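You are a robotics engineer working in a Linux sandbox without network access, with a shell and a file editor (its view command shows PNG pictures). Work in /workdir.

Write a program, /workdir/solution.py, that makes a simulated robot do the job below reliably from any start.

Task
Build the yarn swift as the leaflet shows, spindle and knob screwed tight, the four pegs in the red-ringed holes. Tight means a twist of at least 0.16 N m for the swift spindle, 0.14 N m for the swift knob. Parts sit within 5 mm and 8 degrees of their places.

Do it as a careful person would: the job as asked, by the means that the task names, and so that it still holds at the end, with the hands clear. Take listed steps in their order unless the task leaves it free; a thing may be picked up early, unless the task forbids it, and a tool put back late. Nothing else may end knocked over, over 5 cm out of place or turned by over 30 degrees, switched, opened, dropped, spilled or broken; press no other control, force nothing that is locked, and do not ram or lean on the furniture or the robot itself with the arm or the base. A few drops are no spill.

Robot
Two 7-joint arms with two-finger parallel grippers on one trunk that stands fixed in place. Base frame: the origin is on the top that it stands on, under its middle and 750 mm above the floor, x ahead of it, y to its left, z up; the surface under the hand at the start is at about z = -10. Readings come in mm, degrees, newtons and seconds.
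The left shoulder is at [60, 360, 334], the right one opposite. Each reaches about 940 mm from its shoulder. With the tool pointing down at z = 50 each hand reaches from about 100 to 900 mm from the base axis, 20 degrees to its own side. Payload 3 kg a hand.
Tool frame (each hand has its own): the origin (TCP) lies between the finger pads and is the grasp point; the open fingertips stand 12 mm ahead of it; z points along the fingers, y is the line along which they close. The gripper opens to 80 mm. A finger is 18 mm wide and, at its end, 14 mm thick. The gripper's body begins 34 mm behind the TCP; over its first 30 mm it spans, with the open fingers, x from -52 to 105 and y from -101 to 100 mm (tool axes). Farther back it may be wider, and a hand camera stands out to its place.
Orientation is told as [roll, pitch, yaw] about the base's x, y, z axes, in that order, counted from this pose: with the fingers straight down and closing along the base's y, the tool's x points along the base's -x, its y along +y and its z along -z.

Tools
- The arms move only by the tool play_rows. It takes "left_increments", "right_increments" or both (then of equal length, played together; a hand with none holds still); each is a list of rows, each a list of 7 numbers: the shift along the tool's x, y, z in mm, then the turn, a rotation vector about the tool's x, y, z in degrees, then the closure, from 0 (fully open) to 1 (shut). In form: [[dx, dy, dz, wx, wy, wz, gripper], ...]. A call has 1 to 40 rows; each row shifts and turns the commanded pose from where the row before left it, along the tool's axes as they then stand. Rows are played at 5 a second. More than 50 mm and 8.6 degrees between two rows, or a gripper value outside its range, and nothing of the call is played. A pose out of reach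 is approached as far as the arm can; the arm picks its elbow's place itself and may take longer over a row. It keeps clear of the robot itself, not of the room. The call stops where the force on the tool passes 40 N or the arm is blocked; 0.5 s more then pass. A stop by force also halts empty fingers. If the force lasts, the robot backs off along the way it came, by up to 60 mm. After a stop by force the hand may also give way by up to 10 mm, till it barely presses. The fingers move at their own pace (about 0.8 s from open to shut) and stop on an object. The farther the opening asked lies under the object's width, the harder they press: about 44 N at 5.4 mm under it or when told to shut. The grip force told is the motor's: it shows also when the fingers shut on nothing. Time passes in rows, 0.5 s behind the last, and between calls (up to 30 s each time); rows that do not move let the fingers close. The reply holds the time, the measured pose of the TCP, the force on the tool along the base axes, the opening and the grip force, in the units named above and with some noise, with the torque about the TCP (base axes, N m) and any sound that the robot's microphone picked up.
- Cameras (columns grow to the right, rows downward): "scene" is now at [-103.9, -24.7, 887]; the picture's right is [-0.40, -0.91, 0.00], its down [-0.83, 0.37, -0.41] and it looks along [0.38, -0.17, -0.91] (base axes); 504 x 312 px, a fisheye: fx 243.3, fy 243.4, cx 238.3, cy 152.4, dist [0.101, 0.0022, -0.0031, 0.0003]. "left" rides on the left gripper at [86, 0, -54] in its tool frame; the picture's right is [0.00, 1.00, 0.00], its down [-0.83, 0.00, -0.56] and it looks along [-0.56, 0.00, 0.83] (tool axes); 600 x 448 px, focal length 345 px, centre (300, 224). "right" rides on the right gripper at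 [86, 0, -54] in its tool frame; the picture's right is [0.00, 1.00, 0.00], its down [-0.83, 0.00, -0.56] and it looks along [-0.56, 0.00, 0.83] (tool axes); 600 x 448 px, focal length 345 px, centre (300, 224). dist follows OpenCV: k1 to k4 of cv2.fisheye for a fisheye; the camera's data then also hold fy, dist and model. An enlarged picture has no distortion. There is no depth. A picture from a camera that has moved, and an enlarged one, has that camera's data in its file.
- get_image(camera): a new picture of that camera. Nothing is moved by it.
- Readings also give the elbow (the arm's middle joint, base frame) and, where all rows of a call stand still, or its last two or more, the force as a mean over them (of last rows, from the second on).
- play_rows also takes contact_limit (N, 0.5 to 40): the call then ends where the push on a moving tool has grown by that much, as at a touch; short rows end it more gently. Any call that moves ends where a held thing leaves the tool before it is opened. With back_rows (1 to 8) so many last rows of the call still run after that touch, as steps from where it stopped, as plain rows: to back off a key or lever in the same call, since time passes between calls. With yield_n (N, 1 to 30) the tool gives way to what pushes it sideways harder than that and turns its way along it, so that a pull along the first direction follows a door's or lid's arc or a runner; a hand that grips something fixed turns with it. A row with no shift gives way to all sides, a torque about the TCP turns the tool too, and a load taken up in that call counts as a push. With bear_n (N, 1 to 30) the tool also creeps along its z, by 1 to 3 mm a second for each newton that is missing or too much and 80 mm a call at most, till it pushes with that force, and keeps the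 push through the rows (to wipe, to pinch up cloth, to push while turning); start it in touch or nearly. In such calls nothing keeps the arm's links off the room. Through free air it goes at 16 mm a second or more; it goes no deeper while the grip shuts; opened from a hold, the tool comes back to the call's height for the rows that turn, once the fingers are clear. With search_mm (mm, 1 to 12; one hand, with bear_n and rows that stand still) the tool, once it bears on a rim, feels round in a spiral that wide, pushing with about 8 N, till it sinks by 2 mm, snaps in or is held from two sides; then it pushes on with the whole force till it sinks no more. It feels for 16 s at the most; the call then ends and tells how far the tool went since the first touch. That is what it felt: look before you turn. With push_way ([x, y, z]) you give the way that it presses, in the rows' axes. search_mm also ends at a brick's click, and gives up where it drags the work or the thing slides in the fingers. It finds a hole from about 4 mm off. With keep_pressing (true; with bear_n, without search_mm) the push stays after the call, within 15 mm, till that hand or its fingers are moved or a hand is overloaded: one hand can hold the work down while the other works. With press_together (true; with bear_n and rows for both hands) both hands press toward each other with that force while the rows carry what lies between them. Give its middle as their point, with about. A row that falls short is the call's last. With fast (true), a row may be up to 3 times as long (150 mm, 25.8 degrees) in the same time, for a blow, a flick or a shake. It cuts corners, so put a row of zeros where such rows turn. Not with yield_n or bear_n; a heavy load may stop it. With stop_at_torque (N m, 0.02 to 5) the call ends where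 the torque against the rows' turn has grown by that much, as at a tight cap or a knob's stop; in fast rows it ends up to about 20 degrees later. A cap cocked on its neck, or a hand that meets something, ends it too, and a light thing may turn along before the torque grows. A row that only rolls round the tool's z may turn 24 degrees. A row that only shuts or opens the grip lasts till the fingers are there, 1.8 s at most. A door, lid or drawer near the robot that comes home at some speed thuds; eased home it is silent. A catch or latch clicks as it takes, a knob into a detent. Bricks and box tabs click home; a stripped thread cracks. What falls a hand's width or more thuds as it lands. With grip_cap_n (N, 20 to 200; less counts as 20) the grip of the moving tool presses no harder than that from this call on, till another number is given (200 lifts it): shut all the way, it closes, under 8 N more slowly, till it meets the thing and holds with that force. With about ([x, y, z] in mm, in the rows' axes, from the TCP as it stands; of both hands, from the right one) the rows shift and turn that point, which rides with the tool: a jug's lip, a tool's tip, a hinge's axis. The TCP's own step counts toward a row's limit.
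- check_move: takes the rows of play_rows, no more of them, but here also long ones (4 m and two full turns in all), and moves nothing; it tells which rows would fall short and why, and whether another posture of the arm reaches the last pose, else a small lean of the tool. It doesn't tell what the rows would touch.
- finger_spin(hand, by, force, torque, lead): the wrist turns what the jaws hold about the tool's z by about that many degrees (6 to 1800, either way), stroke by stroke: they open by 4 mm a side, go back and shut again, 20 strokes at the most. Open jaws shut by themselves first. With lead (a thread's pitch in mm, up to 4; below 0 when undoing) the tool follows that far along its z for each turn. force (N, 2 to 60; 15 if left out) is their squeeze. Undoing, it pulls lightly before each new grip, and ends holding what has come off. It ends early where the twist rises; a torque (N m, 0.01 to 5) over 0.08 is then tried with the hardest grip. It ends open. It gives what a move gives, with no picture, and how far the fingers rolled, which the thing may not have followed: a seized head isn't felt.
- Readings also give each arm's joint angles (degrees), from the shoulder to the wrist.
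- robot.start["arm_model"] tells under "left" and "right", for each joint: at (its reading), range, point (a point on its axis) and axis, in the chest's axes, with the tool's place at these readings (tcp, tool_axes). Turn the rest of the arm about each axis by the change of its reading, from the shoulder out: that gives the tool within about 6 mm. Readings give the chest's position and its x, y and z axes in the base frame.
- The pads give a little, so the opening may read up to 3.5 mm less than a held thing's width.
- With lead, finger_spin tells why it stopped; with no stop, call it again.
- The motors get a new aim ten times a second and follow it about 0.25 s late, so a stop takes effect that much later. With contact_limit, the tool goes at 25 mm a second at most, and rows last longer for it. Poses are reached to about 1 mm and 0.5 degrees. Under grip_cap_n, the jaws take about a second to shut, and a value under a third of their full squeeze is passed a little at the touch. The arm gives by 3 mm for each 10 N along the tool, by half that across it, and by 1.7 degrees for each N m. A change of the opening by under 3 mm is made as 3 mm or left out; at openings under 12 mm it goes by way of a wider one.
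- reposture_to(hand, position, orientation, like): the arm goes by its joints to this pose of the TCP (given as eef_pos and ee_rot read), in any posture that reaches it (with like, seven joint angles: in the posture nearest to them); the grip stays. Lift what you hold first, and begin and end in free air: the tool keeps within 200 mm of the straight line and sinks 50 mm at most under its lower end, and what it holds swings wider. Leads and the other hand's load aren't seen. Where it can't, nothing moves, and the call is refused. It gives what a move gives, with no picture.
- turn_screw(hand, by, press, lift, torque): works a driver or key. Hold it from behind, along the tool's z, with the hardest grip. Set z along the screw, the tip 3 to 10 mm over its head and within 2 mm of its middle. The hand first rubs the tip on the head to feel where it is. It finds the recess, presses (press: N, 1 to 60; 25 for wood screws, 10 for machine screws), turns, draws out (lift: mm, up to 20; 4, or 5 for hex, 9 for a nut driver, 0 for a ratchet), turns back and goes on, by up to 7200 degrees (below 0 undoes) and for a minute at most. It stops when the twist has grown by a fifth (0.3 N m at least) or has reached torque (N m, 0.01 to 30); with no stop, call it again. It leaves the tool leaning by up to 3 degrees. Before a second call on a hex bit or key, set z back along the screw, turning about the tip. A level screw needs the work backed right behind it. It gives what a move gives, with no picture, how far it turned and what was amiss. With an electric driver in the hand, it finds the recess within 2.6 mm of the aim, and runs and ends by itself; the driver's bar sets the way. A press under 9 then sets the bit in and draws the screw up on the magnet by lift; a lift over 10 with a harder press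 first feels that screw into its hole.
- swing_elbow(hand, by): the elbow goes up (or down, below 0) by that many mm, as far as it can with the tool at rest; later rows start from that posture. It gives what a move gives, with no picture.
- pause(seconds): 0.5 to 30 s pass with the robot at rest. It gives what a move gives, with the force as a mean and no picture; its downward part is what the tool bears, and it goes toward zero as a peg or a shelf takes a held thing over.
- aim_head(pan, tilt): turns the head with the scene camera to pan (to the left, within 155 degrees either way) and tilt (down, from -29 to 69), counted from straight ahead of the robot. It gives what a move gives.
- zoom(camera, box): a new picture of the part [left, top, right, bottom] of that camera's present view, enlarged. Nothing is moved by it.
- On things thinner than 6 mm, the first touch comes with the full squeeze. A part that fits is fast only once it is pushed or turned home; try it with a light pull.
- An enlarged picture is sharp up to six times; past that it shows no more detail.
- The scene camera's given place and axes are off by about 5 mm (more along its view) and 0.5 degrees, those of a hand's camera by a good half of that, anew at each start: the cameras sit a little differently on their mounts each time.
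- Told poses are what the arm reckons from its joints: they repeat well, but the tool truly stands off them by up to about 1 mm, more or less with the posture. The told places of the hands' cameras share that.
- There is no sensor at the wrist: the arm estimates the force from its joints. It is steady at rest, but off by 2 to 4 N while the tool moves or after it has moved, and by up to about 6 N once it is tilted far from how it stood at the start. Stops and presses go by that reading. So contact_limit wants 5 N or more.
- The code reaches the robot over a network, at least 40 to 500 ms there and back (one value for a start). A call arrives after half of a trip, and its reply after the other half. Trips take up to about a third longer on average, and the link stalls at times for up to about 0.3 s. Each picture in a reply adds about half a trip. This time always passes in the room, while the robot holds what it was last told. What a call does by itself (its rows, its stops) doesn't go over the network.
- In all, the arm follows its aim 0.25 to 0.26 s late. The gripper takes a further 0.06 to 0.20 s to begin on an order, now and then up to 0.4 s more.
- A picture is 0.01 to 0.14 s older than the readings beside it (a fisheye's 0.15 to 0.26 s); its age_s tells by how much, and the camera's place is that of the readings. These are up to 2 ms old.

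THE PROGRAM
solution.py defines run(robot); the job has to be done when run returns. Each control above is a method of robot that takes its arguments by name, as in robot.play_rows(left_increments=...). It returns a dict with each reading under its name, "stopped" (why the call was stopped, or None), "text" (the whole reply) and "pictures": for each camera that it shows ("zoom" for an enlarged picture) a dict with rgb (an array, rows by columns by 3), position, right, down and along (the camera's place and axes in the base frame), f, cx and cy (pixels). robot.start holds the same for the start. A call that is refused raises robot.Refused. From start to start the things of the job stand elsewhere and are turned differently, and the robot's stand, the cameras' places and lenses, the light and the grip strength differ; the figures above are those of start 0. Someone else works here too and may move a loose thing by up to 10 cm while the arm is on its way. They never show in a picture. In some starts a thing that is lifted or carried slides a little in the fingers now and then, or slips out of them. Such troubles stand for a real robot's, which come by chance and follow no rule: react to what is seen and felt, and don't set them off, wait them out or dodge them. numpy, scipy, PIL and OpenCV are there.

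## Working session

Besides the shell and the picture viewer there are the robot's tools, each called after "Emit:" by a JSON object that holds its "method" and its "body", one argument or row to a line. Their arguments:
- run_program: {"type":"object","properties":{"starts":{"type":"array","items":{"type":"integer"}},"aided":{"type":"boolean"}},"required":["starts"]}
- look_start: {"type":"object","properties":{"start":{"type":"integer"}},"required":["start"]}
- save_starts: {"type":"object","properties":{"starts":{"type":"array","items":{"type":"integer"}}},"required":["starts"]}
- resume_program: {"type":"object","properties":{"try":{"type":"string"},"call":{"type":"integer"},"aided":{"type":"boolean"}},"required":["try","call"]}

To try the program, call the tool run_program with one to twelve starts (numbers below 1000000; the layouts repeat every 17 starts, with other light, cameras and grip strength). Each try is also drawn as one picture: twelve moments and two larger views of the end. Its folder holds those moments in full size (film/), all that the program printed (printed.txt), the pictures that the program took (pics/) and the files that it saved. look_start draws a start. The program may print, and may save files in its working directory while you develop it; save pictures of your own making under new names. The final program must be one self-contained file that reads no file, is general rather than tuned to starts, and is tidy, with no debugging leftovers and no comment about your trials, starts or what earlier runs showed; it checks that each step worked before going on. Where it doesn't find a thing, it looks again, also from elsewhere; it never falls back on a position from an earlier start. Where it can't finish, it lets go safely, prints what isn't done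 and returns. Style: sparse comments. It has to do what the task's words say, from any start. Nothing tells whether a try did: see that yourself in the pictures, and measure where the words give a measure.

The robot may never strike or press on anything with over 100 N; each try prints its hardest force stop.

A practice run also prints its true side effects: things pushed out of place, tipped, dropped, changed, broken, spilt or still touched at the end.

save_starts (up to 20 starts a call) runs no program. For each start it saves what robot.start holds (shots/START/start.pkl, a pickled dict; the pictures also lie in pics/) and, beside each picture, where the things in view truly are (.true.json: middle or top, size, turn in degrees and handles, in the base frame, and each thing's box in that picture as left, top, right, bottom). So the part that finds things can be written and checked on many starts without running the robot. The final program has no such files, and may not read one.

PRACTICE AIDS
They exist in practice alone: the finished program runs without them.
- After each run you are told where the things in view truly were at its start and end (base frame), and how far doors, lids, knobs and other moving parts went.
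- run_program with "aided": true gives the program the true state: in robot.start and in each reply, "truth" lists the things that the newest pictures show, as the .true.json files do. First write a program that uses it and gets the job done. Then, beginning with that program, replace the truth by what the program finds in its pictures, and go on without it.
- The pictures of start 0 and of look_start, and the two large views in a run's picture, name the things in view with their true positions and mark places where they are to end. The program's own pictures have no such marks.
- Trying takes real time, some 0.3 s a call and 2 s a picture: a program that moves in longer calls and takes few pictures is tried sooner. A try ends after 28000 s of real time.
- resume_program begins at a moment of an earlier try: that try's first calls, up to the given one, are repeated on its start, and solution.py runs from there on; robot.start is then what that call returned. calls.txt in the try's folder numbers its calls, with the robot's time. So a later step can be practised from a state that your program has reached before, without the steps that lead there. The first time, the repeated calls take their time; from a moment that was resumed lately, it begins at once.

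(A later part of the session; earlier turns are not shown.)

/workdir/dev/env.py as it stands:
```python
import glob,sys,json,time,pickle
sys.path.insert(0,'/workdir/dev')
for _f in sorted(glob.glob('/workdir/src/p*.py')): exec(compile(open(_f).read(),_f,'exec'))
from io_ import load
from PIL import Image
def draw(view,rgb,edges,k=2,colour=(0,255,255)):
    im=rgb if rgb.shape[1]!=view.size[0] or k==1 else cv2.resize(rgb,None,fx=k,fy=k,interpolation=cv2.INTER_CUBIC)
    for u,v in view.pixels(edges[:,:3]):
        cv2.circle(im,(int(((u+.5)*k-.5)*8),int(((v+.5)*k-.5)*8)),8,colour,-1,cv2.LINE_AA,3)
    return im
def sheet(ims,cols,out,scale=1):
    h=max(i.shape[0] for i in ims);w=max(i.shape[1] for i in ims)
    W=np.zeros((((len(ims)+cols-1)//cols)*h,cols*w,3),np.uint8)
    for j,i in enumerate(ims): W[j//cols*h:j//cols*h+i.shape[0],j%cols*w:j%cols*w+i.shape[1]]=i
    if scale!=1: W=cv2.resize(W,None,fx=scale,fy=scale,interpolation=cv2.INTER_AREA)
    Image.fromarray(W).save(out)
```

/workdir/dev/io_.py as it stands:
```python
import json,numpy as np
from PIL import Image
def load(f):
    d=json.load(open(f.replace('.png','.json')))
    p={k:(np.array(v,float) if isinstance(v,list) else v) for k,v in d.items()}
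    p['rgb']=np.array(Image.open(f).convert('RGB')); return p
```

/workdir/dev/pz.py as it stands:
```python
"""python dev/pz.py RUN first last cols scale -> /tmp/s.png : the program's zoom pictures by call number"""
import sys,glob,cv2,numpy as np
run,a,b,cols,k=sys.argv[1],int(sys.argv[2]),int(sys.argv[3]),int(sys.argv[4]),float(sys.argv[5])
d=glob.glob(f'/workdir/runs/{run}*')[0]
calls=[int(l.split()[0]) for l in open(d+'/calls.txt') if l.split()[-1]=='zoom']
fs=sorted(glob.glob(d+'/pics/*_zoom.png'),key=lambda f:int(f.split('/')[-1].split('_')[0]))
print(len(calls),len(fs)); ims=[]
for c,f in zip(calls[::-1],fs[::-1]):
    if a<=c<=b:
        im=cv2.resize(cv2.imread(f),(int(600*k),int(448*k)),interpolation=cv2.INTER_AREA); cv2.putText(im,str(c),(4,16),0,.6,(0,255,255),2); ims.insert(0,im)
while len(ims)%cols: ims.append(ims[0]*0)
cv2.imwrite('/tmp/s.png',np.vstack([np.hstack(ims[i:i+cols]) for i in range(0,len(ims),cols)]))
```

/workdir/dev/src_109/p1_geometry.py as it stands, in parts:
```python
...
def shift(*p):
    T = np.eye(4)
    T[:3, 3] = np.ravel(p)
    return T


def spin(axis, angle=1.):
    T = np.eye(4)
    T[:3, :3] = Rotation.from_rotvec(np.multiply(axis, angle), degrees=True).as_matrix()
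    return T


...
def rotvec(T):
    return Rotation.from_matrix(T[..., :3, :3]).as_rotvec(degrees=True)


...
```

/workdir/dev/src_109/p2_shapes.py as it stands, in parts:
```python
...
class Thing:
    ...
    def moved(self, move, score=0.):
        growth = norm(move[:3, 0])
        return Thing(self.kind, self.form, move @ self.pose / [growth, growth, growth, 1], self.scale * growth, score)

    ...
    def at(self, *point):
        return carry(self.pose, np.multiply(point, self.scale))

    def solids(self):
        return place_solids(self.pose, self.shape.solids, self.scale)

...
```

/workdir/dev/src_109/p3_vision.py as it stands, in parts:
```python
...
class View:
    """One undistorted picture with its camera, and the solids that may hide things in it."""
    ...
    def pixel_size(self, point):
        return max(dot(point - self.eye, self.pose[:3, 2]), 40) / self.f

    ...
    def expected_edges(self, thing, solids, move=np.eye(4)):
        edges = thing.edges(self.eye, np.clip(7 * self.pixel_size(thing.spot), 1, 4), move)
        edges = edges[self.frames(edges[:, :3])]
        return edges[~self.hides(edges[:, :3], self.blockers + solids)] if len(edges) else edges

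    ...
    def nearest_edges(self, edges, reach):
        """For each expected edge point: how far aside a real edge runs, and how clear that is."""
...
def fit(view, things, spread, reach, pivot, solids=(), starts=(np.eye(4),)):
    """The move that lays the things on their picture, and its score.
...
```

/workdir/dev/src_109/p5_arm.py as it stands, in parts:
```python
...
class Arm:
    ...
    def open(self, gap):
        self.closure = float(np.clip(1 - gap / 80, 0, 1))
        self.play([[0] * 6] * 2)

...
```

View /tmp/s1.png

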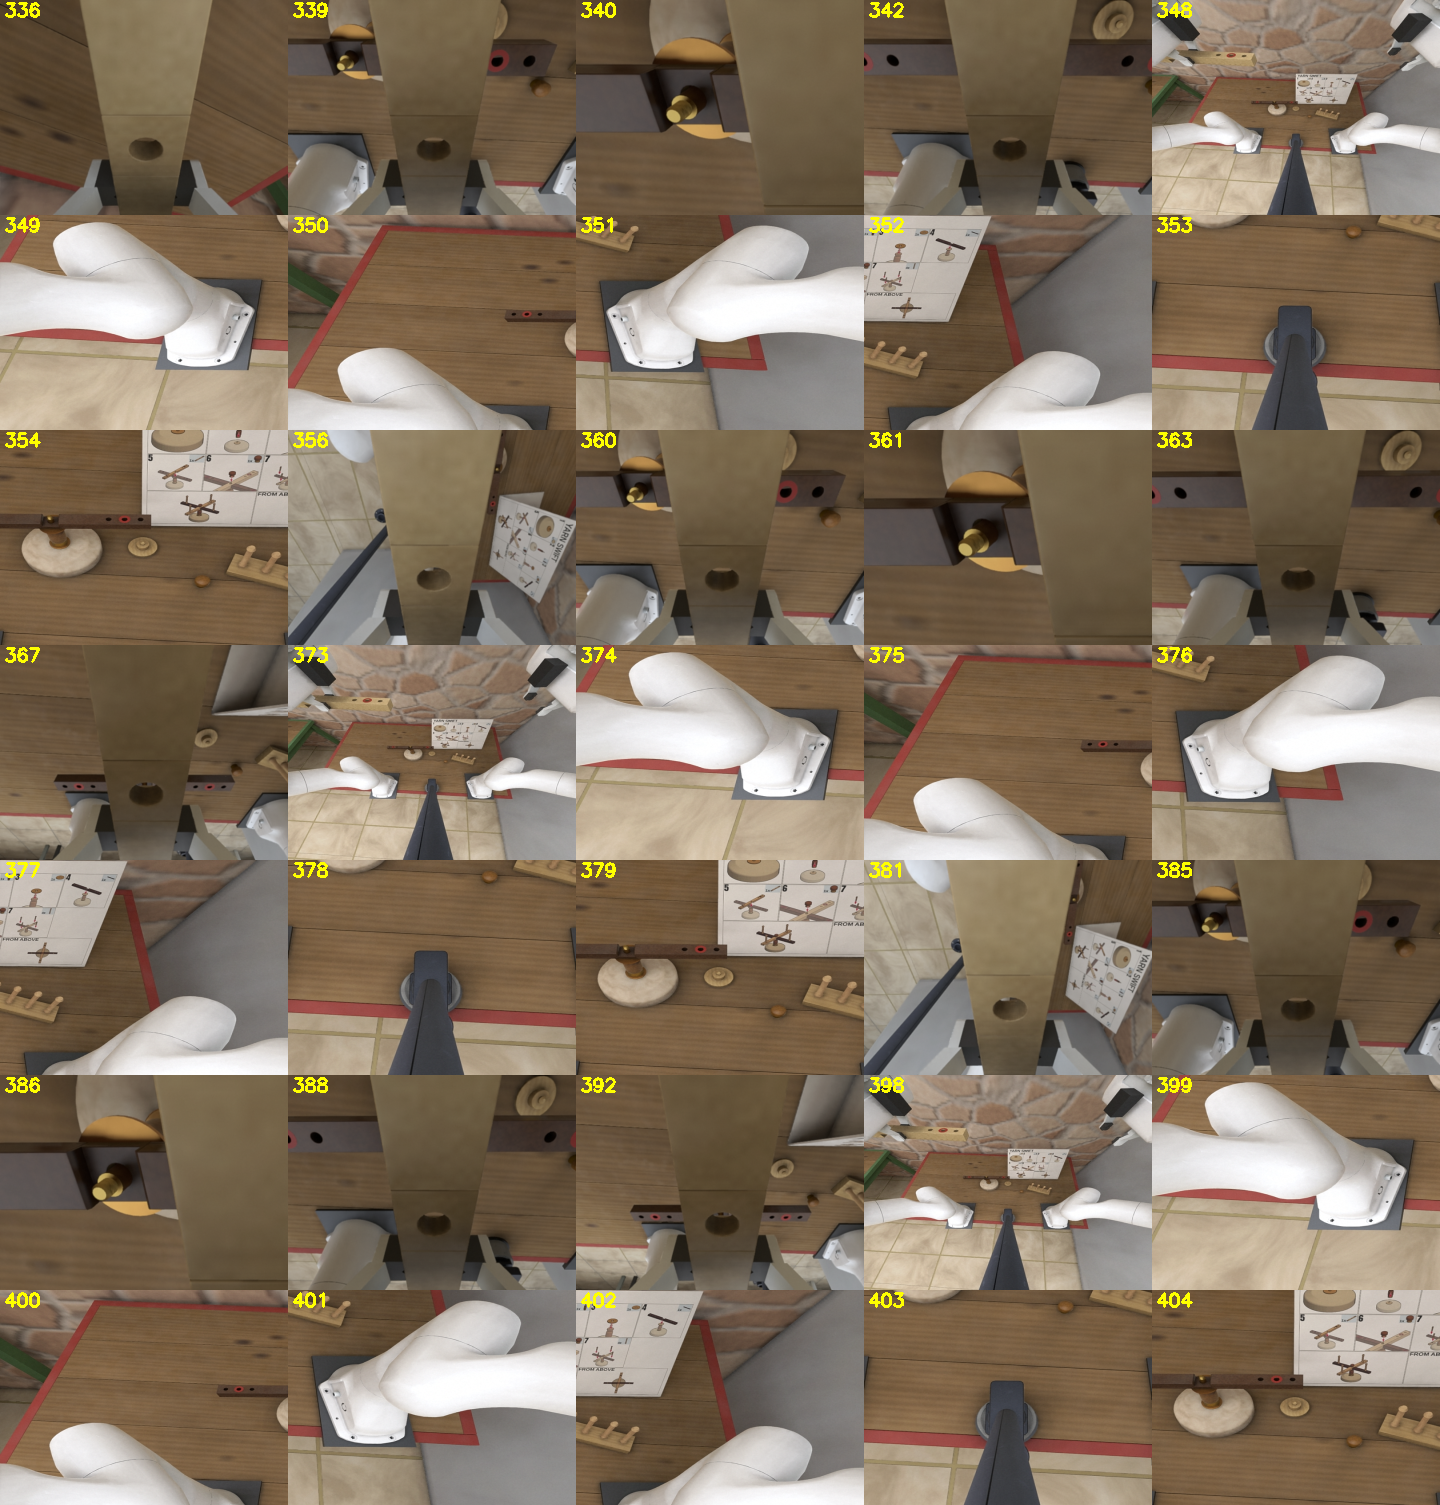

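```bash
cd /workdir; cat src/p3_vision.py src/p2_shapes.py
```

```text
# ---------------------------------------------------------------- seeing

class View:
    """One undistorted picture with its camera, and the solids that may hide things in it."""

    def __init__(self, picture, correction=np.eye(4), blockers=()):
        self.pose = correction @ frame(picture['position'], picture['along'], np.array(picture['right']))
        self.f, self.middle = picture['f'], np.array([picture['cx'], picture['cy']]) - .5
        mix = np.array([[.33, .33, .33], [.8, -.8, 0], [.3, .3, -.6]], np.float32)
        colours = picture['rgb'].astype(np.float32) @ mix.T
        self.colours = colours / (np.median(colours[..., 0]) / 2 + 55)
        self.size = np.array(colours.shape[1::-1])
        self.blockers, self.fields = list(blockers), {}

    @property
    def eye(self):
        return self.pose[:3, 3]

    def pixels(self, points, pose=None):
        p = carry(inv(self.pose if pose is None else pose), points)
        return self.middle + self.f * p[..., :2] / np.maximum(p[..., 2:], 1)

    def frames(self, points, margin=3):
        uv = self.pixels(points)
        return ((uv > margin) & (uv < self.size - 1 - margin)).all(-1)

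    def pixel_size(self, point):
        return max(dot(point - self.eye, self.pose[:3, 2]), 40) / self.f

    def normals(self, edges):
        along = self.pixels(edges[:, :3] + .1 * edges[:, 3:]) - self.pixels(edges[:, :3])
        return unit(along[:, ::-1] * [1, -1])

    def sample(self, pixels, sigma):
        """The blurred colours at an array of pixels."""
        flat = pixels.reshape(-1, 2)
        low = np.clip(flat.min(0) - 3 * sigma - 1, 0, self.size - 2).astype(int)
        high = np.clip(flat.max(0) + 3 * sigma + 2, low + 2, self.size).astype(int)
        patch = cv2.GaussianBlur(self.colours[low[1]:high[1], low[0]:high[0]], (0, 0), sigma)
        grid = np.float32(pixels - low).reshape(-1, *pixels.shape[-2:])
        return cv2.remap(patch, grid, None, cv2.INTER_LINEAR,
                         borderMode=cv2.BORDER_REPLICATE).reshape(*pixels.shape[:-1], 3)

    def field(self, spread):
        """The direction of the edges round each pixel, as a vector of twice their angle."""
        spread = 2 ** (round(2 * np.log2(spread)) / 2)
        if spread not in self.fields:
            sigma, uu, vv, uv = max(.7, spread / 3), 0, 0, 0
            for channel in cv2.split(self.colours):
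                smooth = cv2.GaussianBlur(channel, (0, 0), sigma)
                du, dv = (cv2.Sobel(smooth, -1, *way, scale=sigma / 8) for way in ((1, 0), (0, 1)))
                uu, vv, uv = uu + du * du, vv + dv * dv, uv + du * dv
            field = np.dstack([uu - vv, 2 * uv]) / (uu + vv + .02 ** 2 + 3 * np.median(uu + vv))[..., None]
            self.fields = dict([*self.fields.items()][-2:])
            self.fields[spread] = cv2.GaussianBlur(field, (0, 0), spread)
        return self.fields[spread]

    def hides(self, points, solids):
        way, hidden = unit(self.eye - points), np.zeros(len(points), bool)
        far, t = .8 * norm(self.eye - points, axis=1), np.full(len(points), 1.5)
        for _ in range(24):
            room = solid_distance(points + way * np.minimum(t, far)[:, None], solids)
            hidden |= room < -.3
            t += np.maximum(room, 1.5 + .02 * t)
        return hidden

    def expected_edges(self, thing, solids, move=np.eye(4)):
        edges = thing.edges(self.eye, np.clip(7 * self.pixel_size(thing.spot), 1, 4), move)
        edges = edges[self.frames(edges[:, :3])]
        return edges[~self.hides(edges[:, :3], self.blockers + solids)] if len(edges) else edges

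    def colour(self, points):
        """Brightness, redness and yellowness at those of the points that are in the picture."""
        points = points[self.frames(points)]
        return self.sample(self.pixels(points), 1).T if len(points) else np.zeros((3, 1))

    def nearest_edges(self, edges, reach):
        """For each expected edge point: how far aside a real edge runs, and how clear that is."""
        step = max(1., reach / 6)
        offsets = np.arange(-int(reach / step) - 2, int(reach / step) + 3) * step
        normal = self.normals(edges)[:, None]
        spots = self.pixels(edges[:, :3])[:, None] + normal * offsets[:, None]
        along = 1.5 * step * normal[..., ::-1] * [1, -1]
        left, middle, right = self.sample(np.stack([spots - along, spots, spots + along]), .7 * step)
        strip = (left + middle + right) / 3
        slope = norm(strip[:, 2:] - strip[:, :-2], axis=-1) / 2
        before, peak, after = slope[:, :-2], slope[:, 1:-1], slope[:, 2:]
        sharp = (peak >= before) & (peak > after) & (peak > norm(right - left, axis=-1)[:, 2:-2] / 2)
        aside = offsets[2:-2] + step * (after - before) / np.maximum(2 * (2 * peak - before - after), 1e-6)
        best = np.arange(len(edges)), (sharp * np.sqrt(peak) * np.exp(-(offsets[2:-2] / reach) ** 2)).argmax(1)
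        clear = (sharp * peak ** 2 / (peak ** 2 + .018 ** 2))[best]
        return np.where(clear > 0, aside[best], 0), clear


def ring_and_wood(view, holes, scale):
    """The colours just round some holes and a little farther out."""
    return [view.colour(np.vstack([hole + circle(radius * scale, 0, 3)[:, :3] for hole in holes]))
            for radius in (8.2, 13)]


def redness(view, hole, scale):
    ring, wood = ((red - yellow) / (bright + .2) for bright, red, yellow in ring_and_wood(view, [hole], scale))
    return np.percentile(ring, 80) - np.percentile(wood, 80)


def paleness(view, bar):
    ring, wood = ring_and_wood(view, [bar.at(x, 0, Bar.THICK) for x in (-Bar.RINGED, Bar.RINGED)], bar.scale)
    return (np.median(wood[0]) + .05) / (np.median(ring[0]) + .05)


def nudge(pivot, x):
    """A small move (shift, rotation vector and perhaps growth) given in the frame `pivot`."""
    return pivot @ shift(x[:3]) @ spin(x[3:6]) @ np.diag([1 + sum(x[6:])] * 3 + [1]) @ inv(pivot)


def solve(observe, spread, reach):
    """Finds the numbers x, expected at 0 +- spread, that lay the model's edges on the pictures' edges.

    observe(x) lists (view, edges, project), where project(x) gives those edges' pixels.
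    Returns x and the share of the expected edges that was seen.
    """
    spread = np.array(spread, float)
    free, x = np.flatnonzero(spread), np.zeros(len(spread))
    for window in reach * np.array([1, .7, .45, .25, .1, 0]):
        terms = []
        for view, edges, project in observe(x):
            if len(edges) < 6:
                continue
            size = view.pixel_size(edges[:, :3].mean(0))
            pixels = max(window / size, 2.5, .6 / size)
            aside, clear = view.nearest_edges(edges, pixels)
            normal, here = view.normals(edges), project(x)
            J = np.stack([dot(project(x + .001 * np.eye(len(x))[i]) - here, normal) / .001 for i in free], 1)
            terms.append(np.column_stack([aside, clear, np.full(len(edges), pixels / 3.5),
                                          np.full(len(edges), min(1, 40 / len(edges))), J]))
        if not terms:
            return x, 0.
        terms = np.vstack(terms)
        (aside, clear, noise, share), J = terms.T[:4], terms[:, 4:]
        miss = aside / 2
        for _ in range(5):
            weight = share * clear / (noise ** 2 + miss ** 2)
            step = np.linalg.solve((J.T * weight) @ J + np.diag(spread[free] ** -2),
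                                   (J.T * weight) @ aside - x[free] / spread[free] ** 2)
            miss = aside - J @ step
        x[free] += step
    return x, float((clear * np.exp(-(miss / noise / 1.6) ** 2)).sum() / (len(miss) + 6))


def fit(view, things, spread, reach, pivot, solids=(), starts=(np.eye(4),)):
    """The move that lays the things on their picture, and its score.

    spread is the doubt in their shift and turn about `pivot`, after one of the starting moves; solids may hide them.
    """
    def attempt(start):
        def observe(x):
            move = start @ nudge(pivot, x)
            edges = np.vstack([view.expected_edges(thing, [*solids] + place_solids(
                move, [solid for other in things if other is not thing for solid in other.solids()]), move)
                for thing in things])
            yield view, edges, lambda y: view.pixels(carry(start @ nudge(pivot, y) @ inv(move), edges[:, :3]))

        x, score = solve(observe, spread, reach)
        return start @ nudge(pivot, x), score

    return max(map(attempt, starts), key=lambda result: result[1])


def search(view, thing, turns, spots, slack, count, axis=Z):
    """The most promising moves of a thing, from the origin to one of the spots and by one of the turns."""
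    best, which = np.full(len(spots), -1.), np.zeros(len(spots))
    tiles = np.unique(np.floor(spots[:, :2] / (.2 * view.eye[2] + 15 * slack)), axis=0, return_inverse=True)[1].ravel()
    for members in (np.flatnonzero(tiles == i) for i in np.unique(tiles)):
        middle = spots[members].mean(0)
        moves = np.float32((spots[members] - middle) @ view.pose[:3, :3])
        field = view.field(slack / view.pixel_size(middle + thing.spot))
        for turn in turns:
            edges = thing.edges(view.eye, 2.5 * slack, shift(middle) @ spin(axis, turn))
            edges = edges[::max(1, len(edges) // 50)]
            if not len(edges):
                continue
            p = np.float32(carry(inv(view.pose), edges[:, :3]))
            zoom = np.float32(view.f) / np.maximum(p[:, 2] + moves[:, 2:], 1)
            u, v = ((p[:, i] + moves[:, i:i + 1]) * zoom + np.float32(view.middle[i]) for i in (0, 1))
            nu, nv = view.normals(edges).T
            wanted = np.float32(np.stack([nu * nu - nv * nv, 2 * nu * nv], 1))
            wanted -= .85 * wanted.mean(0)  # so that mere parallel lines count for little
            score = (cv2.remap(field, u, v, cv2.INTER_LINEAR).reshape(len(members), -1) @ wanted.ravel()
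                     / norm(wanted, axis=1).sum())
            better = score > best[members]
            best[members[better]], which[members[better]] = score[better], turn
    return peaks(best, which, spots, 5 * slack, count, axis)


def peaks(scores, turns, spots, apart, count, axis=Z):
    found = []
    while len(found) < count and len(scores) and scores.max() > .03:
        i = scores.argmax()
        found.append(shift(spots[i]) @ spin(axis, turns[i]))
        scores[norm(spots - spots[i], axis=1) < apart] = -1
    return found


def search_plan(view, marking, rectangles, height, pitch, turns, count):
    """The poses in which weighted rectangles best match what `marking` marks in a plan of the table."""
    grid, matches = np.mgrid[-500:1300:pitch, -1300:1300:pitch, :1][..., 0].T + height * Z, []
    plan = np.float32(marking(view.sample(view.pixels(grid), pitch / 2.5), grid))
    for turn in turns:
        kernel = np.zeros((201, 201), np.float32)
        for x, y, weight in rectangles:
            corners = carry(spin(Z, turn), [(x, y, 0), (-x, y, 0), (-x, -y, 0), (x, -y, 0)])
            cv2.polylines(kernel, [np.int32(corners[:, :2] / pitch + 100.5)], True, weight)
        kernel /= kernel[kernel > 0].sum()
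        matches.append(cv2.filter2D(plan, -1, kernel, borderType=cv2.BORDER_CONSTANT).ravel())
    return peaks(np.max(matches, 0), turns[np.argmax(matches, 0)], grid.reshape(-1, 3), 80, count)


def find_top(view):
    """The pose of the table's top, told by the reddish band that runs round it."""
    def bands(plan, _):
        return np.minimum(
            5 * cv2.morphologyEx(plan[..., 1] / (plan[..., 0] + .3), cv2.MORPH_TOPHAT, np.ones((6, 6))), 1)
    rims = [(*(TOP[:2] - inset), weight)
            for inset, weight in ((4, .6), (14, 1), (24, 1), (34, .6), (74, -2), (-36, -1))]
    for top in search_plan(view, bands, rims, 0, 10, np.arange(-66, 67, 1.5), 1):
        return top
    raise Setback('the table was not found')


def find_streaks(view, height, scale, free):
    """The poses in which something of an arm's size stands out from the free part of the table."""
    def streaks(plan, grid):
        plan = np.uint8(np.clip(100 * plan + [0, 100, 100], 0, 255))
        return np.minimum(norm(np.float32(plan) - cv2.medianBlur(plan, 25), axis=-1) / 25, 1) * free(grid)
    rectangles = [(185 * scale, 2, 1), (185 * scale, 8, 1), (210 * scale, 45, -1)]
    return search_plan(view, streaks, rectangles, height, 6, np.arange(0, 180, 3), 3)

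# ---------------------------------------------------------------- shapes, at the kit's nominal size

def circle(radius, height, step, x=0.):
    a = np.linspace(0, 2 * np.pi, max(12, int(2 * np.pi * radius / step)), endpoint=False)
    cos, sin = np.cos(a), np.sin(a)
    return np.stack([x + radius * cos, radius * sin, height + 0 * a, -sin, cos, 0 * a], 1)


def stroke(a, b, step):
    a, way = np.array(a, float), np.subtract(b, a)
    count = max(1, int(round(norm(way) / step)))
    t = (np.arange(count)[:, None] + .5) / count
    return np.hstack([a + t * way, np.tile(unit(way), (count, 1))])


class Shape:
    """Gives its edges as rows of a point and a direction."""

    def edges(self, eye, step):
        edges = np.vstack(self.outline(eye, step))
        rays = edges[:, None, :3] + unit(eye - edges[:, None, :3]) * np.geomspace(.6, 130, 30)[:, None]
        return edges[~self.holds(*np.moveaxis(rays, -1, 0)).any(1)]


class Turned(Shape):
    """A turned part. Its profile lists radius, height and whether a line shows there."""

    def __init__(self, profile, solids, rings=()):
        self.r, self.h, self.line = np.array([(0, profile[0][1], 0), *profile, (0, profile[-1][1], 0)]).T
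        self.solids, self.rings = solids, rings

    def holds(self, x, y, z):
        return np.hypot(x, y) < np.interp(z, self.h + 1e-4 * np.arange(len(self.h)), self.r) - .25

    def outline(self, eye, step):
        r, h, dr, dh = self.r, self.h, np.diff(self.r), np.diff(self.h)
        parts = [circle(*ring, step) for ring in self.rings]
        for i in range(1, len(r) - 1):
            ring = circle(r[i], h[i], step)
            reach = ring[:, :2] @ eye[:2] / r[i] - r[i]
            below, above = (dh[k] * reach > dr[k] * (eye[2] - h[i]) for k in (i - 1, i))
            parts.append(ring[(below != above) | (below & (self.line[i] > 0))])
            if dh[i] > 0:
                cos = (r[i] + dr[i] / dh[i] * (eye[2] - h[i])) / max(norm(eye[:2]), 1e-6)
                for a in np.arctan2(eye[1], eye[0]) + np.arccos(cos) * np.array([-1, 1]) if abs(cos) < 1 else ():
                    parts.append(stroke(*[(r[k] * np.cos(a), r[k] * np.sin(a), h[k]) for k in (i, i + 1)], step))
        return parts


class Bar(Shape):
    """An arm of the swift, along x, with its notch up or down."""
    HOLES, RINGED, THICK = (110, 140, 170), 140, 22.
    solids = [brick((-190, -15, 0), (190, 15, 22))]

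    def __init__(self, notch_up):
        self.notch_up = notch_up

    def holds(self, x, y, z):
        notch = (abs(x) < 16) & ((z > 10.7) if self.notch_up else (z < 11.3))
        return (abs(x) < 189.7) & (abs(y) < 14.7) & (z > .3) & (z < 21.7) & ~notch

    def outline(self, eye, step):
        back, face = (0, 22) if self.notch_up else (22, 0)
        parts = [circle(6.5, z, step / 2) for z in (11, back)]
        for s in (-1, 1):
            parts += [circle(5.5, z, step / 2, s * x) for x in self.HOLES for z in (0, 22)]
            parts += [circle(10.5, 22, step / 2, s * self.RINGED),
                      stroke((-190, s * 15, back), (190, s * 15, back), step * 3),
                      stroke((-15, s * 15, 11), (15, s * 15, 11), step),
                      stroke((s * 17, -15, face), (s * 17, 15, face), step)]
            parts += [stroke((s * 190, -15, z), (s * 190, 15, z), step) for z in (0, 22)]
            for y in (-15, 15):
                parts += [stroke((s * 17, y, face), (s * 190, y, face), step * 3),
                          stroke((s * 15.2, y, 11), (s * 16, y, face), step),
                          stroke((s * 190, y, 0), (s * 190, y, 22), step)]
        return parts


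class Tent(Shape):
    """The leaflet: its front edge lies along x and it leans back toward y."""
    solids = [(shift(0, 79, 131) @ spin(X, 60), np.array([218, 160, 12]), 0.), brick((-218, 142, 0), (218, 200, 262))]

    def holds(self, x, y, z):
        return z < -1

    def outline(self, eye, step):
        corners = [(-213, 0, 2), (213, 0, 2), (213, 151, 268), (-213, 151, 268)]
        facing = dot(unit(eye), [0, -.87, .49]) > .55
        return [stroke(corners[i - 1], corners[i], step) for i in range(4)] if facing else [np.zeros((0, 6))]


TOP = np.array([465., 745., 0.])
PEG_TOP = [(9, 16, 1), (9, 21, 0), (6.5, 29, 0), (6.5, 99.8, 0), (9.3, 108.1, 0), (6, 116, 1)]
PEG_SOLIDS = [drum(9, 16, 24), drum(6.5, 0, 116), drum(9.3, 104, 114)]
STANDS = {'washer on block': [drum(32, -24, -16), drum(14, -24, 0), drum(6, 0, 8)], 'peg in block': [drum(34, -5, 16)]}
SHAPES = {
    'foot': Turned([(83, 0, 0), (84.9, 1.7, 0), (84.8, 31, 0), (81.8, 36, 0), (60.6, 49.7, 0), (21.8, 52.3, 1),
                    (21.8, 55.7, 1), (4.9, 56, 0), (4.9, 67, 0), (4.2, 67.7, 0), (3.9, 69.8, 1)],
                   [drum(85, 0, 38), drum(70, 0, 48), drum(22, 0, 55), drum(5, 0, 70)]),
    'spindle': Turned([(16, 0, 1), (16, 16, 1), (18, 24.8, 0), (18, 60, 0), (13.1, 68.2, 0), (18, 78, 0),
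                       (18, 85.2, 1), (5.9, 85.3, 0), (5.9, 113.2, 1), (4, 113.4, 0), (4, 123.5, 0), (3.3, 125, 1)],
                      [drum(18, 0, 85), drum(6, 0, 125)]),
    'washer': Turned([(28, 0, 1), (28, 4, 1)], [drum(28, 0, 4)], rings=[(6.5, 4)]),
    'washer on block': Turned([(31.3, -24, 0), (32, -23.2, 0), (32, -16.6, 0), (31, -16, 0), (14, -16, 0), (14, 0, 0),
                               (28, 0, 1), (28, 4, 1)], [drum(28, 0, 4)] + STANDS['washer on block'], rings=[(6.5, 4)]),
    'knob': Turned([(11, 0, 1), (11, 13, 1), (15.9, 17.1, 0), (15.9, 28.7, 0), (14.3, 31.7, 0), (6, 36, 0)],
                   [drum(11, 0, 36), drum(16, 15, 33)], rings=[(4.3, 0)]),
    'peg': Turned([(3.5, 0, 0), (5, 2.5, 0), (5, 16, 0)] + PEG_TOP, PEG_SOLIDS),
    'peg in block': Turned(PEG_TOP, PEG_SOLIDS + STANDS['peg in block']),
    'ring': Turned([(10.5, 21.9, 0), (10.5, 22, 1)], [], rings=[(5.6, 22)]),
    'dark arm': Bar(notch_up=True),
    'pale arm': Bar(notch_up=False),
    'leaflet': Tent(),
}


def lying(height, middle, tilt=90):
    return shift(0, 0, height) @ spin(Y, tilt) @ shift(0, 0, -middle)


# The ways in which a thing can rest on the table, the usual one first:
# its shape, its pose, the step of the turns to try, and the slack of the search.
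RESTS = {
    'foot': [('foot', np.eye(4), 360, 5.)],
    'washer': [('washer on block', shift(0, 0, 24), 360, 2.), ('washer', np.eye(4), 360, 2.),
               ('washer', lying(7, 2, 10), 60, 2.), ('washer', lying(19, 2, 40), 20, 2.)],
    'knob': [('knob', lying(height, 18, tilt), step, 2.) for height, tilt, step in
             ((18, 0, 360), (15.7, 74, 20), (16.1, 94, 20), (19, 152, 30), (19, 118, 20), (18, 180, 360))],
    'spindle': [('spindle', lying(18, 55), 7.5, 3.), ('spindle', np.eye(4), 360, 2.)],
    'peg': [('peg in block', shift(0, 0, 5), 360, 1.6), ('peg', lying(9.2, 58), 6, 2.5),
            ('peg', lying(21, 58, 104), 6, 2.5), ('peg', shift(0, 0, 21), 360, 1.6)],
    'leaflet': [('leaflet', np.eye(4), 5, 12.)],
}
for _kind in ('dark arm', 'pale arm'):
    RESTS[_kind] = [(_kind, shift(-Bar.RINGED, 0, 0), 2, 3.), (_kind, shift(0, 11, 15) @ spin(X, 90), 180, 2.5),
                    (_kind, shift(0, 0, 22) @ spin(X, 180), 360, 2.5)]


def scaled(T, scale):
    return shift(T[:3, 3] * (scale - 1)) @ T


def place_solids(T, solids, scale=1.):
    return [(T @ scaled(P, scale), half * scale, r * scale) for P, half, r in solids]


class Thing:
    def __init__(self, kind, form, pose, scale, score=0.):
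        self.kind, self.form, self.pose, self.scale, self.score = kind, form, pose, scale, score
        self.paleness, self.misses, self.socket = 0., 0, None

    def moved(self, move, score=0.):
        growth = norm(move[:3, 0])
        return Thing(self.kind, self.form, move @ self.pose / [growth, growth, growth, 1], self.scale * growth, score)

    @property
    def shape(self):
        return SHAPES[self.form]

    @property
    def is_bar(self):
        return isinstance(self.shape, Bar)

    @property
    def spot(self):
        return self.pose[:3, 3]

    @property
    def spine(self):
        return carry(self.pose, self.balls()[:, :3])

    @property
    def middle(self):
        return self.spine.mean(0)

    @property
    def heights(self):
        return np.vstack([self.edges(self.spot + 1e3 * side, 4) for side in (X, Y, Z)])[:, 2]

    def at(self, *point):
        return carry(self.pose, np.multiply(point, self.scale))

    def solids(self):
        return place_solids(self.pose, self.shape.solids, self.scale)

    def edges(self, eye, step, move=np.eye(4)):
        T = move @ self.pose * [self.scale, self.scale, self.scale, 1]
        return carry_edges(T, self.shape.edges(carry(inv(T), eye), step))

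    def balls(self):
        """Balls that cover it, in its own frame."""
        if isinstance(self.shape, Turned):
            radius, low, high = self.shape.r.max(), self.shape.h[0], self.shape.h[-1]
            end = min(radius, high - low) / 2
            balls = [(0, 0, z, radius) for z in np.linspace(low + end, high - end, 6)]
        else:
            balls = [(x, 0, 11, 19) for x in np.linspace(-178, 178, 15)]
        return np.column_stack([np.multiply(balls, self.scale), np.full(len(balls), 25)])
```

```bash
cd /workdir; python dev/pz.py 109_start319 720 832 6 .40; cp /tmp/s.png /tmp/s1.png; cat > dev/w319.py <<'E'
exec(open('/workdir/dev/env.py').read())
np.set_printoptions(precision=1,suppress=True,linewidth=200)
def pics(run):
    d='/workdir/runs/'+run
    calls=[int(l.split()[0]) for l in open(d+'/calls.txt') if l.split()[-1]=='zoom']
    fs=sorted(glob.glob(d+'/pics/*_zoom.png'),key=lambda f:int(f.split('/')[-1].split('_')[0]))
    return dict(zip(calls[::-1],fs[::-1]))
E
cat > /tmp/a.py <<'E'
exec(open('/workdir/dev/w319.py').read())
P=pics('109_start319'); s=.93; ims=[]
foot=Thing('foot','foot',shift(387,166,-7),s)
for c in (317,340,361,386):
    p=load(P[c]); v=View(p)
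    marks=[Thing('spindle','spindle',shift(foot.at(0,0,56)),s),Thing('dark arm','dark arm',shift(foot.at(0,0,145.3))@spin(Z,90),s)]
    washer=Thing('washer','washer',shift(foot.at(0,0,141.3)),s)
    hub=shift(foot.at(0,0,145))
    for spread in ([3,3,.1,.05,.05,3],[3,3,2,2,2,3]):
        move,score=fit(v,marks,spread,5,hub,washer.solids())
        print(c,'%.2f'%score,(move@hub-hub)[:3,3],rotvec(move),'px %.2f'%v.pixel_size(hub[:3,3]))
    im=p['rgb'].copy()
    for t in marks:
        e=v.expected_edges(t,washer.solids()+[x for o in marks if o is not t for x in o.moved(move).solids()],move); a,cl=v.nearest_edges(e,2.5)
        im=draw(v,im,e[cl>.5],1,(0,255,0)); im=draw(v,im,e[cl<=.5],1,(255,0,0))
    ims.append(im)
sheet(ims,2,'/tmp/s.png')
E
python /tmp/a.py; sed -n 776,830p runs/109_start319/calls.txt | awk '{printf "%s:%s:%s ",$1,$2,substr($4,1,4)}'
```

```text
614 614
317 0.22 [-0.3 -1.8  0. ] [-0.   0.   0.6] px 0.19
317 0.62 [1.5 4.7 7.7] [ 0.5 -0.4 -0. ] px 0.19
340 0.23 [2.3 2.2 0. ] [ 0.  -0.  -1.2] px 0.27
340 0.30 [3.9 0.4 4. ] [-0.2 -0.6 -0.5] px 0.27
361 0.23 [2.3 2.2 0. ] [ 0.  -0.  -1.2] px 0.27
361 0.28 [3.8 0.5 3.7] [-0.2 -0.5 -0.5] px 0.27
386 0.23 [2.5 1.9 0. ] [ 0.  -0.  -1.1] px 0.27
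386 0.30 [4.1 0.1 4.1] [-0.4 -0.7 -0.4] px 0.27
776:1106.3:repo 777:1107.1:play 778:1107.2:zoom 779:1107.4:zoom 780:1111.2:play 781:1111.3:zoom 782:1111.5:zoom 783:1113.1:play 784:1114.5:play 785:1115.5:play 786:1116.5:play 787:1119.1:play 788:1126.1:play 789:1127.9:play 790:1128.9:play 791:1132.1:play 792:1132.2:zoom 793:1133.7:play 794:1135.5:play 795:1137.3:play 796:1141.9:repo 797:1142.7:play 798:1142.8:zoom 799:1149.3:play 800:1149.4:zoom 801:1150.5:play 802:1151.5:play 803:1152.5:play 804:1154.5:play 805:1155.5:play 806:1156.5:play 807:1158.1:play 808:1159.2:play 809:1162.0:play 810:1163.4:play 811:1164.8:play 812:1167.0:repo 813:1167.8:play 814:1167.9:zoom 815:1169.8:repo 816:1171.3:repo 817:1172.1:play 818:1173.9:repo 819:1175.6:repo 820:1176.4:play 821:1176.5:zoom 822:1193.7:repo 823:1196.5:repo 824:1197.4:play 825:1197.5:zoom 826:1197.8:zoom 827:1202.0:zoom 828:1207.5:repo 829:1208.3:play 830:1208.4:zoom 
```

View /tmp/s.png

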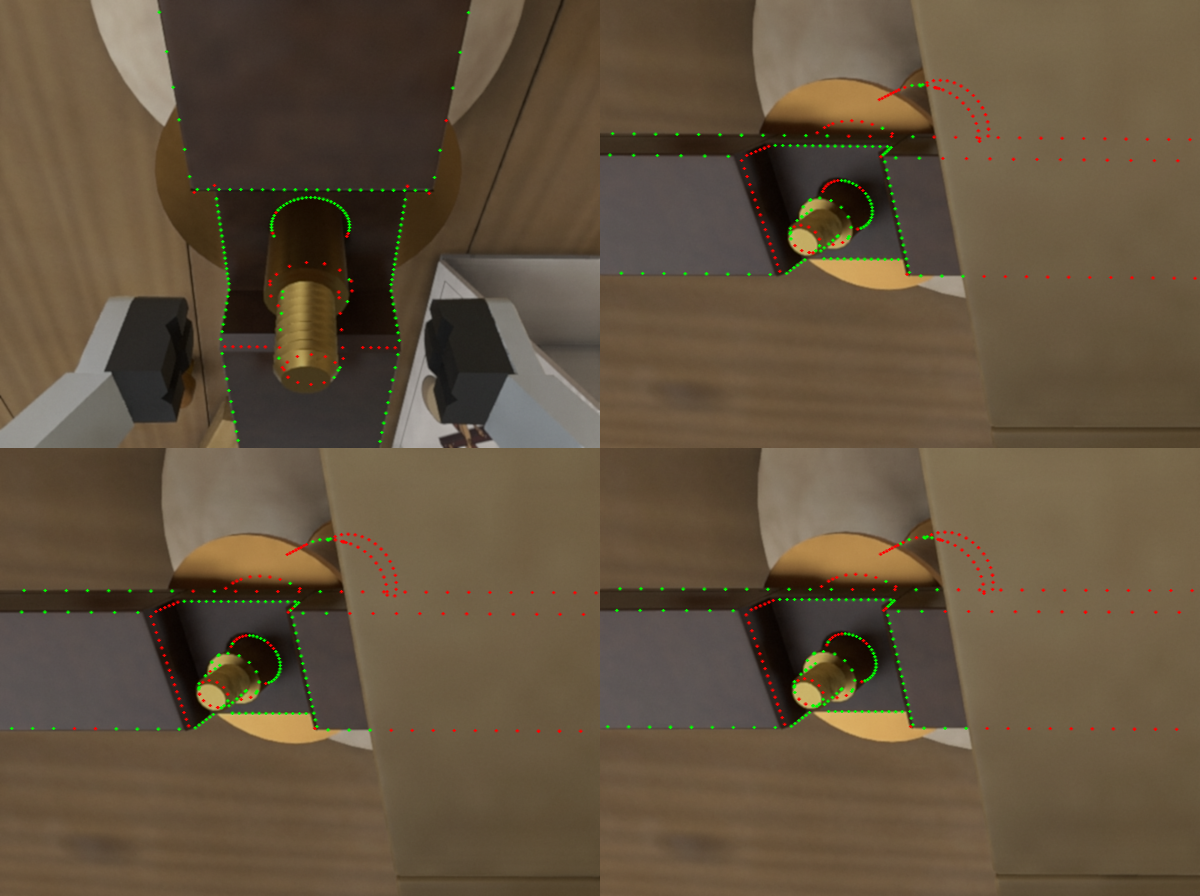

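View /tmp/s1.png

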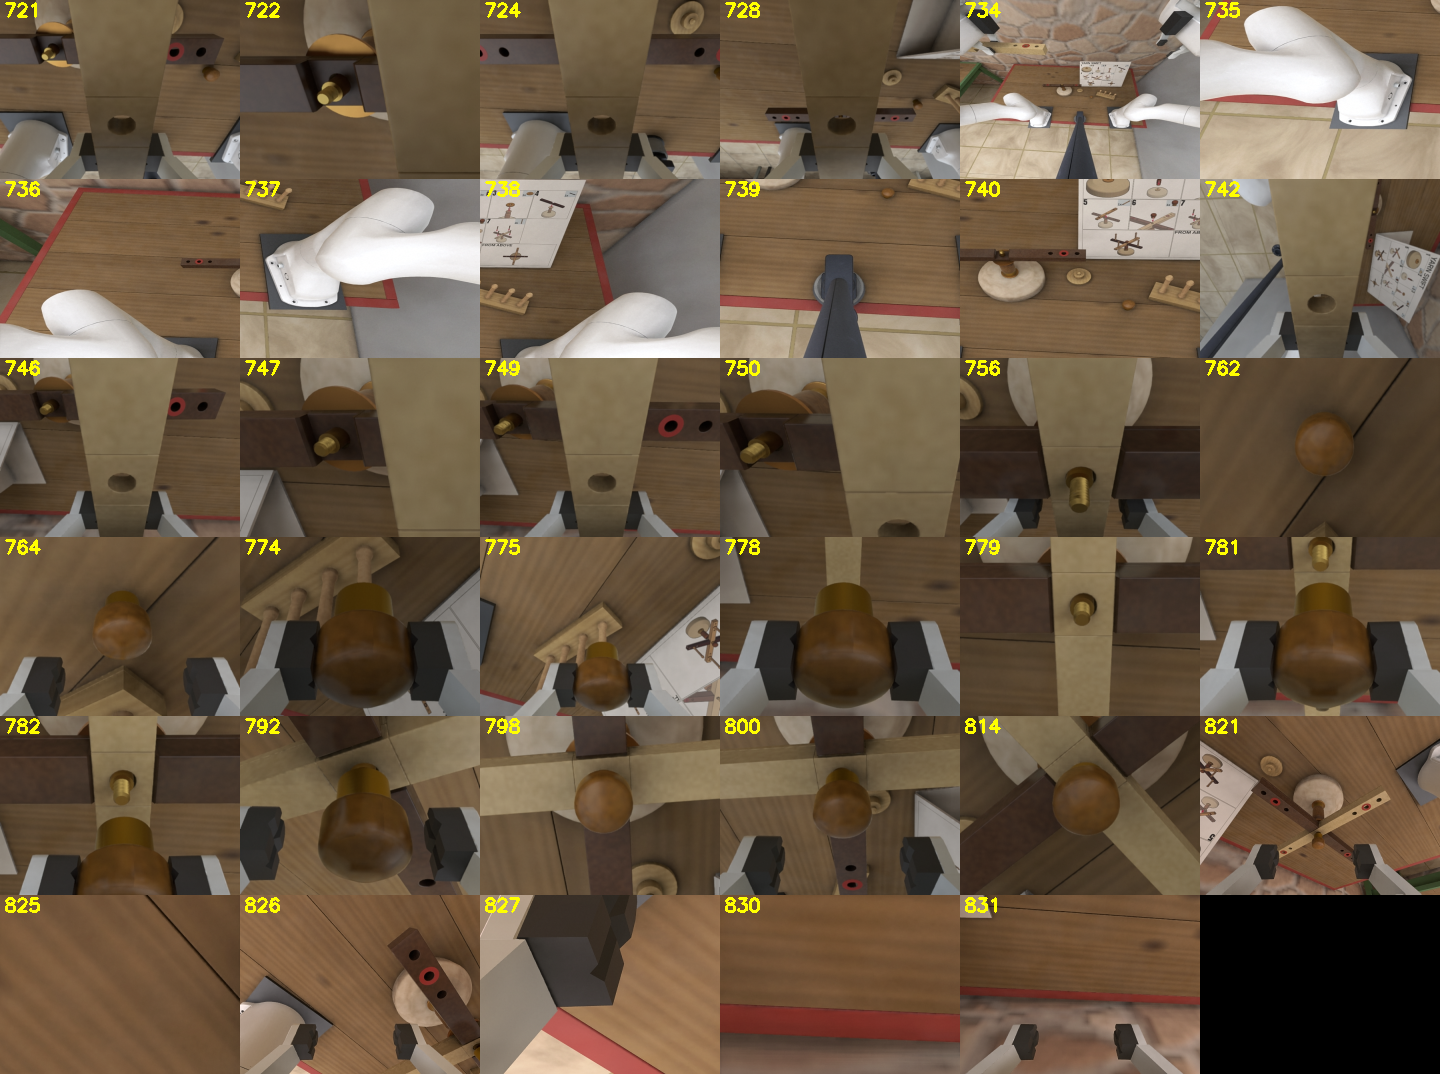

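```bash
cd /workdir; cat dev/caltest.py; cat > dev/t319.py <<'E'
exec(open('/workdir/dev/trial.py').read())
STOP.update(setbacks=0,built=5)
E
echo "exec(open('/workdir/dev/t319.py').read())" > solution.py
```

```text
exec(open('/workdir/dev/env.py').read()); exec(open('/workdir/dev/aid.py').read())
np.set_printoptions(precision=2,suppress=True,linewidth=200)
ims=[]
for d in sorted(glob.glob('/workdir/runs/0[12][09]_start1??/d')):
    run=d.split('/')[-2]; n=int(run.split('start')[1])
    if n in (106,113) or (sys.argv[1:] and str(n) not in sys.argv[1:]): continue
    r=Replay(run); c=r.cell(); true,s=true_things(layout(n)); u=[u for u in true if u.kind=='foot'][0]
    M=pickle.load(open(f'/workdir/runs/{run}/mount.pkl','rb'))
    for a in c.arms: a.mount=M[a.name]
    sights=[]
    for i,e in enumerate(r.shots):
        if e['tag'] in('foot','pads'):
            a=[a for a in c.arms if a.name==e['args']['camera']][0]; c.readings=e['readings']; r.i=i
            sights.append((a,a.tool,a.look(),carry_edges(a.tool,pad_edges(a.gap)) if e['tag']=='pads' else None))
    t=time.time(); f=c.adjust(Thing('foot','foot',shift(u.spot[0]+10,u.spot[1]-8,-5),s*.98),sights); t=time.time()-t
    print(n,'%.1fs'%t,'score %.2f'%f.score,f.spot-u.spot,'ds %.4f'%(f.scale-s),[np.r_[(a.mount_error@a.mount-a.mount)[:3,3],rotvec(a.mount_error)] for a in c.arms])
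    for a,tool,v,p in sights:
        v.pose=tool@a.mount_error@a.mount; ims.append(draw(v,rgb_of(v).copy(),v.expected_edges(f,[]) if p is None else p,1,(0,120,255)))
    print('    ',[ '%.2f/%.2f'%(lambda m:(norm(m[0][:3,3]),m[1]))(fit(v,[f],[3,3,0,0,0,0],2)) for a,_,v,p in sights if p is None])
if sys.argv[1:]: sheet(ims,4,'/tmp/o.png',.8)
```

Emit:
{"method": "run_program", "body": {
  "starts": [319],
  "aided": true
}}

```text
start 319: the program ran to its end; ended at 516 s after 331 calls; force stops 0; side effects: none; picture: runs/110_start319/film.png
truly, at the start (base frame, mm): limestone swift foot middle [387.0, 166.0, 26.0], turned -174.0 degrees; brass washer middle [400.0, 4.0, 17.0], turned -129.0 degrees; dark swift arm middle [443.0, 288.0, 3.0], turned -3.0 degrees; pale swift arm middle [467.0, 454.0, 3.0], turned 24.0 degrees; skein peg middle [338.0, -193.0, 52.0], turned -111.0 degrees; skein peg middle [322.0, -237.0, 52.0], turned -111.0 degrees; skein peg middle [305.0, -280.0, 52.0], turned -111.0 degrees; skein peg middle [289.0, -324.0, 52.0], turned -111.0 degrees; swift spindle middle [239.0, 91.0, 10.0], turned -132.0 degrees; swift knob middle [291.0, -112.0, 10.0], turned -115.0 degrees; leaflet middle [571.0, -221.0, 136.0], turned -90.0 degrees; washer block middle [400.0, 4.0, 8.0], turned -129.0 degrees; peg block middle [314.0, -259.0, 3.0], turned -111.0 degrees
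truly, at the end (base frame, mm): limestone swift foot middle [387.0, 166.0, 26.0], turned -174.0 degrees; brass washer middle [386.0, 166.0, 127.0], turned 141.0 degrees; dark swift arm middle [387.0, 165.0, 139.0], turned -90.0 degrees; pale swift arm middle [405.0, 413.0, 3.0], turned 24.0 degrees; skein peg middle [338.0, -193.0, 52.0], turned -111.0 degrees; skein peg middle [322.0, -237.0, 52.0], turned -111.0 degrees; skein peg middle [305.0, -280.0, 52.0], turned -111.0 degrees; skein peg middle [289.0, -324.0, 52.0], turned -111.0 degrees; swift spindle middle [387.0, 166.0, 104.0], turned -161.0 degrees; swift knob middle [291.0, -112.0, 10.0], turned -115.0 degrees
The spindle is tight: it withstands 0.27 N m.
Trying again: the pale arm has moved.
```

```bash
cd /workdir; cp dev/solution_109.py solution.py; grep -v "close \| track" runs/110_start319/log.txt | cut -c1-170
```

```text
  36  cal left [386.8 165.7  -6.8] 0.933 0.83
  59  cal right [387.8 165.6  -5.5] 0.932 0.84
  59 orient -6.1 0.933 [387.8 165.6  -6.1] [array([-4.7, -0.4,  8. ,  3.3, -0.6,  0.8]), array([-0.4,  3.7,  0.7, -1.9, -3.7, -2.3])]
 105 take spindle right cost 129 tilt 0 grip 1 skew 0 [  0.   0. 170.] [ 70.   1.  -1. 143.   0.  36.  22.]
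 123  gap 32.7 of 33.6 28.9 [ 1.9 -2.1 -0.6]
 126  inspect spindle 0.82 [ 0.4  0.2 -0.6 -0.   0.3 -0. ]
 126 hand_over right
 135  inspect2 spindle 0.63 [ 1.6 -0.1 -0.2  0.   1.4  0.2]
 140  inspect2 spindle 0.62 [-0.4  0.3  0.2  0.  -0.1  0.1]
 144  gap 11.1 of 11.2 29.0 [ 1.4 -1.2 -1.2]
 150  inspect spindle 0.69 [-0.9  0.  -0.3  0.1 -0.2  0. ]
 150 insert spindle left cost 3 [  0.   0. 100.] [ 31. -21.  -0. 156.  -0.  45. -59.]
 156  inspect2 spindle 0.64 [-0.1 -0.   0.3 -0.1 -0.1  0. ]
 157  watch spindle 0.69 [-1.   0.3] 0.0 dz -0.1
 159  inspect2 spindle 0.65 [ 0.1  0.  -0.2  0.   0.1 -0. ]
 160  watch spindle 0.71 [-0.2 -0.1] 0.0 dz -0.1
 166  short 2.2
 171  measure spindle 0.69 8.2 true ('8.6', 0)
 180  measure spindle 0.71 7.1 true ('7.6', 0)
 189  measure spindle 0.72 6.0 true ('6.6', 0)
 198  measure spindle 0.72 5.0 true ('5.6', 0)
 207  measure spindle 0.73 3.8 true ('3.6', 0)
 216  measure spindle 0.70 2.8 true ('2.6', 0)
 225  measure spindle 0.69 1.7 true ('1.6', 0)
 234  measure spindle 0.69 0.6 true ('0.6', 0)
 254  twist 0.27 2
 254 ADDED spindle t=362
 256 take washer left cost 2 tilt 0 grip 0 skew 0 [  0.   0. 170.] [ 45.   3.   1. 138.  -0.  39.  76.]
 269  gap 51.0 of 52.2 28.6 [-0.3 -1.6 -1.4]
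 272  inspect washer 0.77 [ 0.2  0.1 -0.2  0.3  0.2 -0. ]
 272 insert washer left cost 1 [  0.   0. 100.] [ 30. -21.   1. 157.   0.  44. -29.]
 275  inspect2 washer 0.82 [-0.3  0.  -0.4  0.   0.   0. ]
 276  watch washer 0.63 [-0.1 -0.1] 0.0 dz -0.0
 278  inspect2 washer 0.82 [ 0.3 -0.1  0.  -0.   0.   0. ]
 279  watch washer 0.65 [-0.   0.2] 0.0 dz -0.0
 283  short -0.5
 285  watch washer 0.75 [ 0.3 -0.3] 0.0 dz -0.0
 285  measure washer 0.81 -0.9 true ('-0.5', 0)
 285 ADDED washer t=409
 287 cross 90 True
 287 take dark arm left cost 3 tilt 0 grip 0 skew 0 [  0.   0. 170.] [  9.  -6.   1. 151.   0.  34.   6.]
 300  gap 27.9 of 28.0 28.7 [ 1.1 -1.9  0.1]
 304  inspect dark arm 0.60 [-0.  -0.   0.2  0.   0.1  0. ]
 304 insert dark arm left cost 2 [  0.   0. 100.] [ 35.  -8.  -6. 142.  -1.  46. -60.]
 308  inspect2 dark arm 0.59 [-0.  -0.1  0.1  0.1  0.3 -0. ]
 309  watch dark arm 0.55 [-0.1  0.4] 0.0 dz 0.0
 312  inspect2 dark arm 0.60 [ 0.2  0.4 -0.4 -0.  -0.3  0.1]
 313  watch dark arm 0.57 [0.2 0.2] 0.0 dz -0.0
 317  short -1.2
 319  watch dark arm 0.59 [-0.3  0.3] 0.0 dz -0.0
 319  measure dark arm 0.66 -1.1 true ('-0.6', 0)
 319 ADDED dark arm t=489
 321 take pale arm left cost 3 tilt 0 grip 0 skew 0 [  0.   0. 170.] [-15.  -1.   1. 146.   0.  35.  10.]
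 330 SETBACK the pale arm has moved
```

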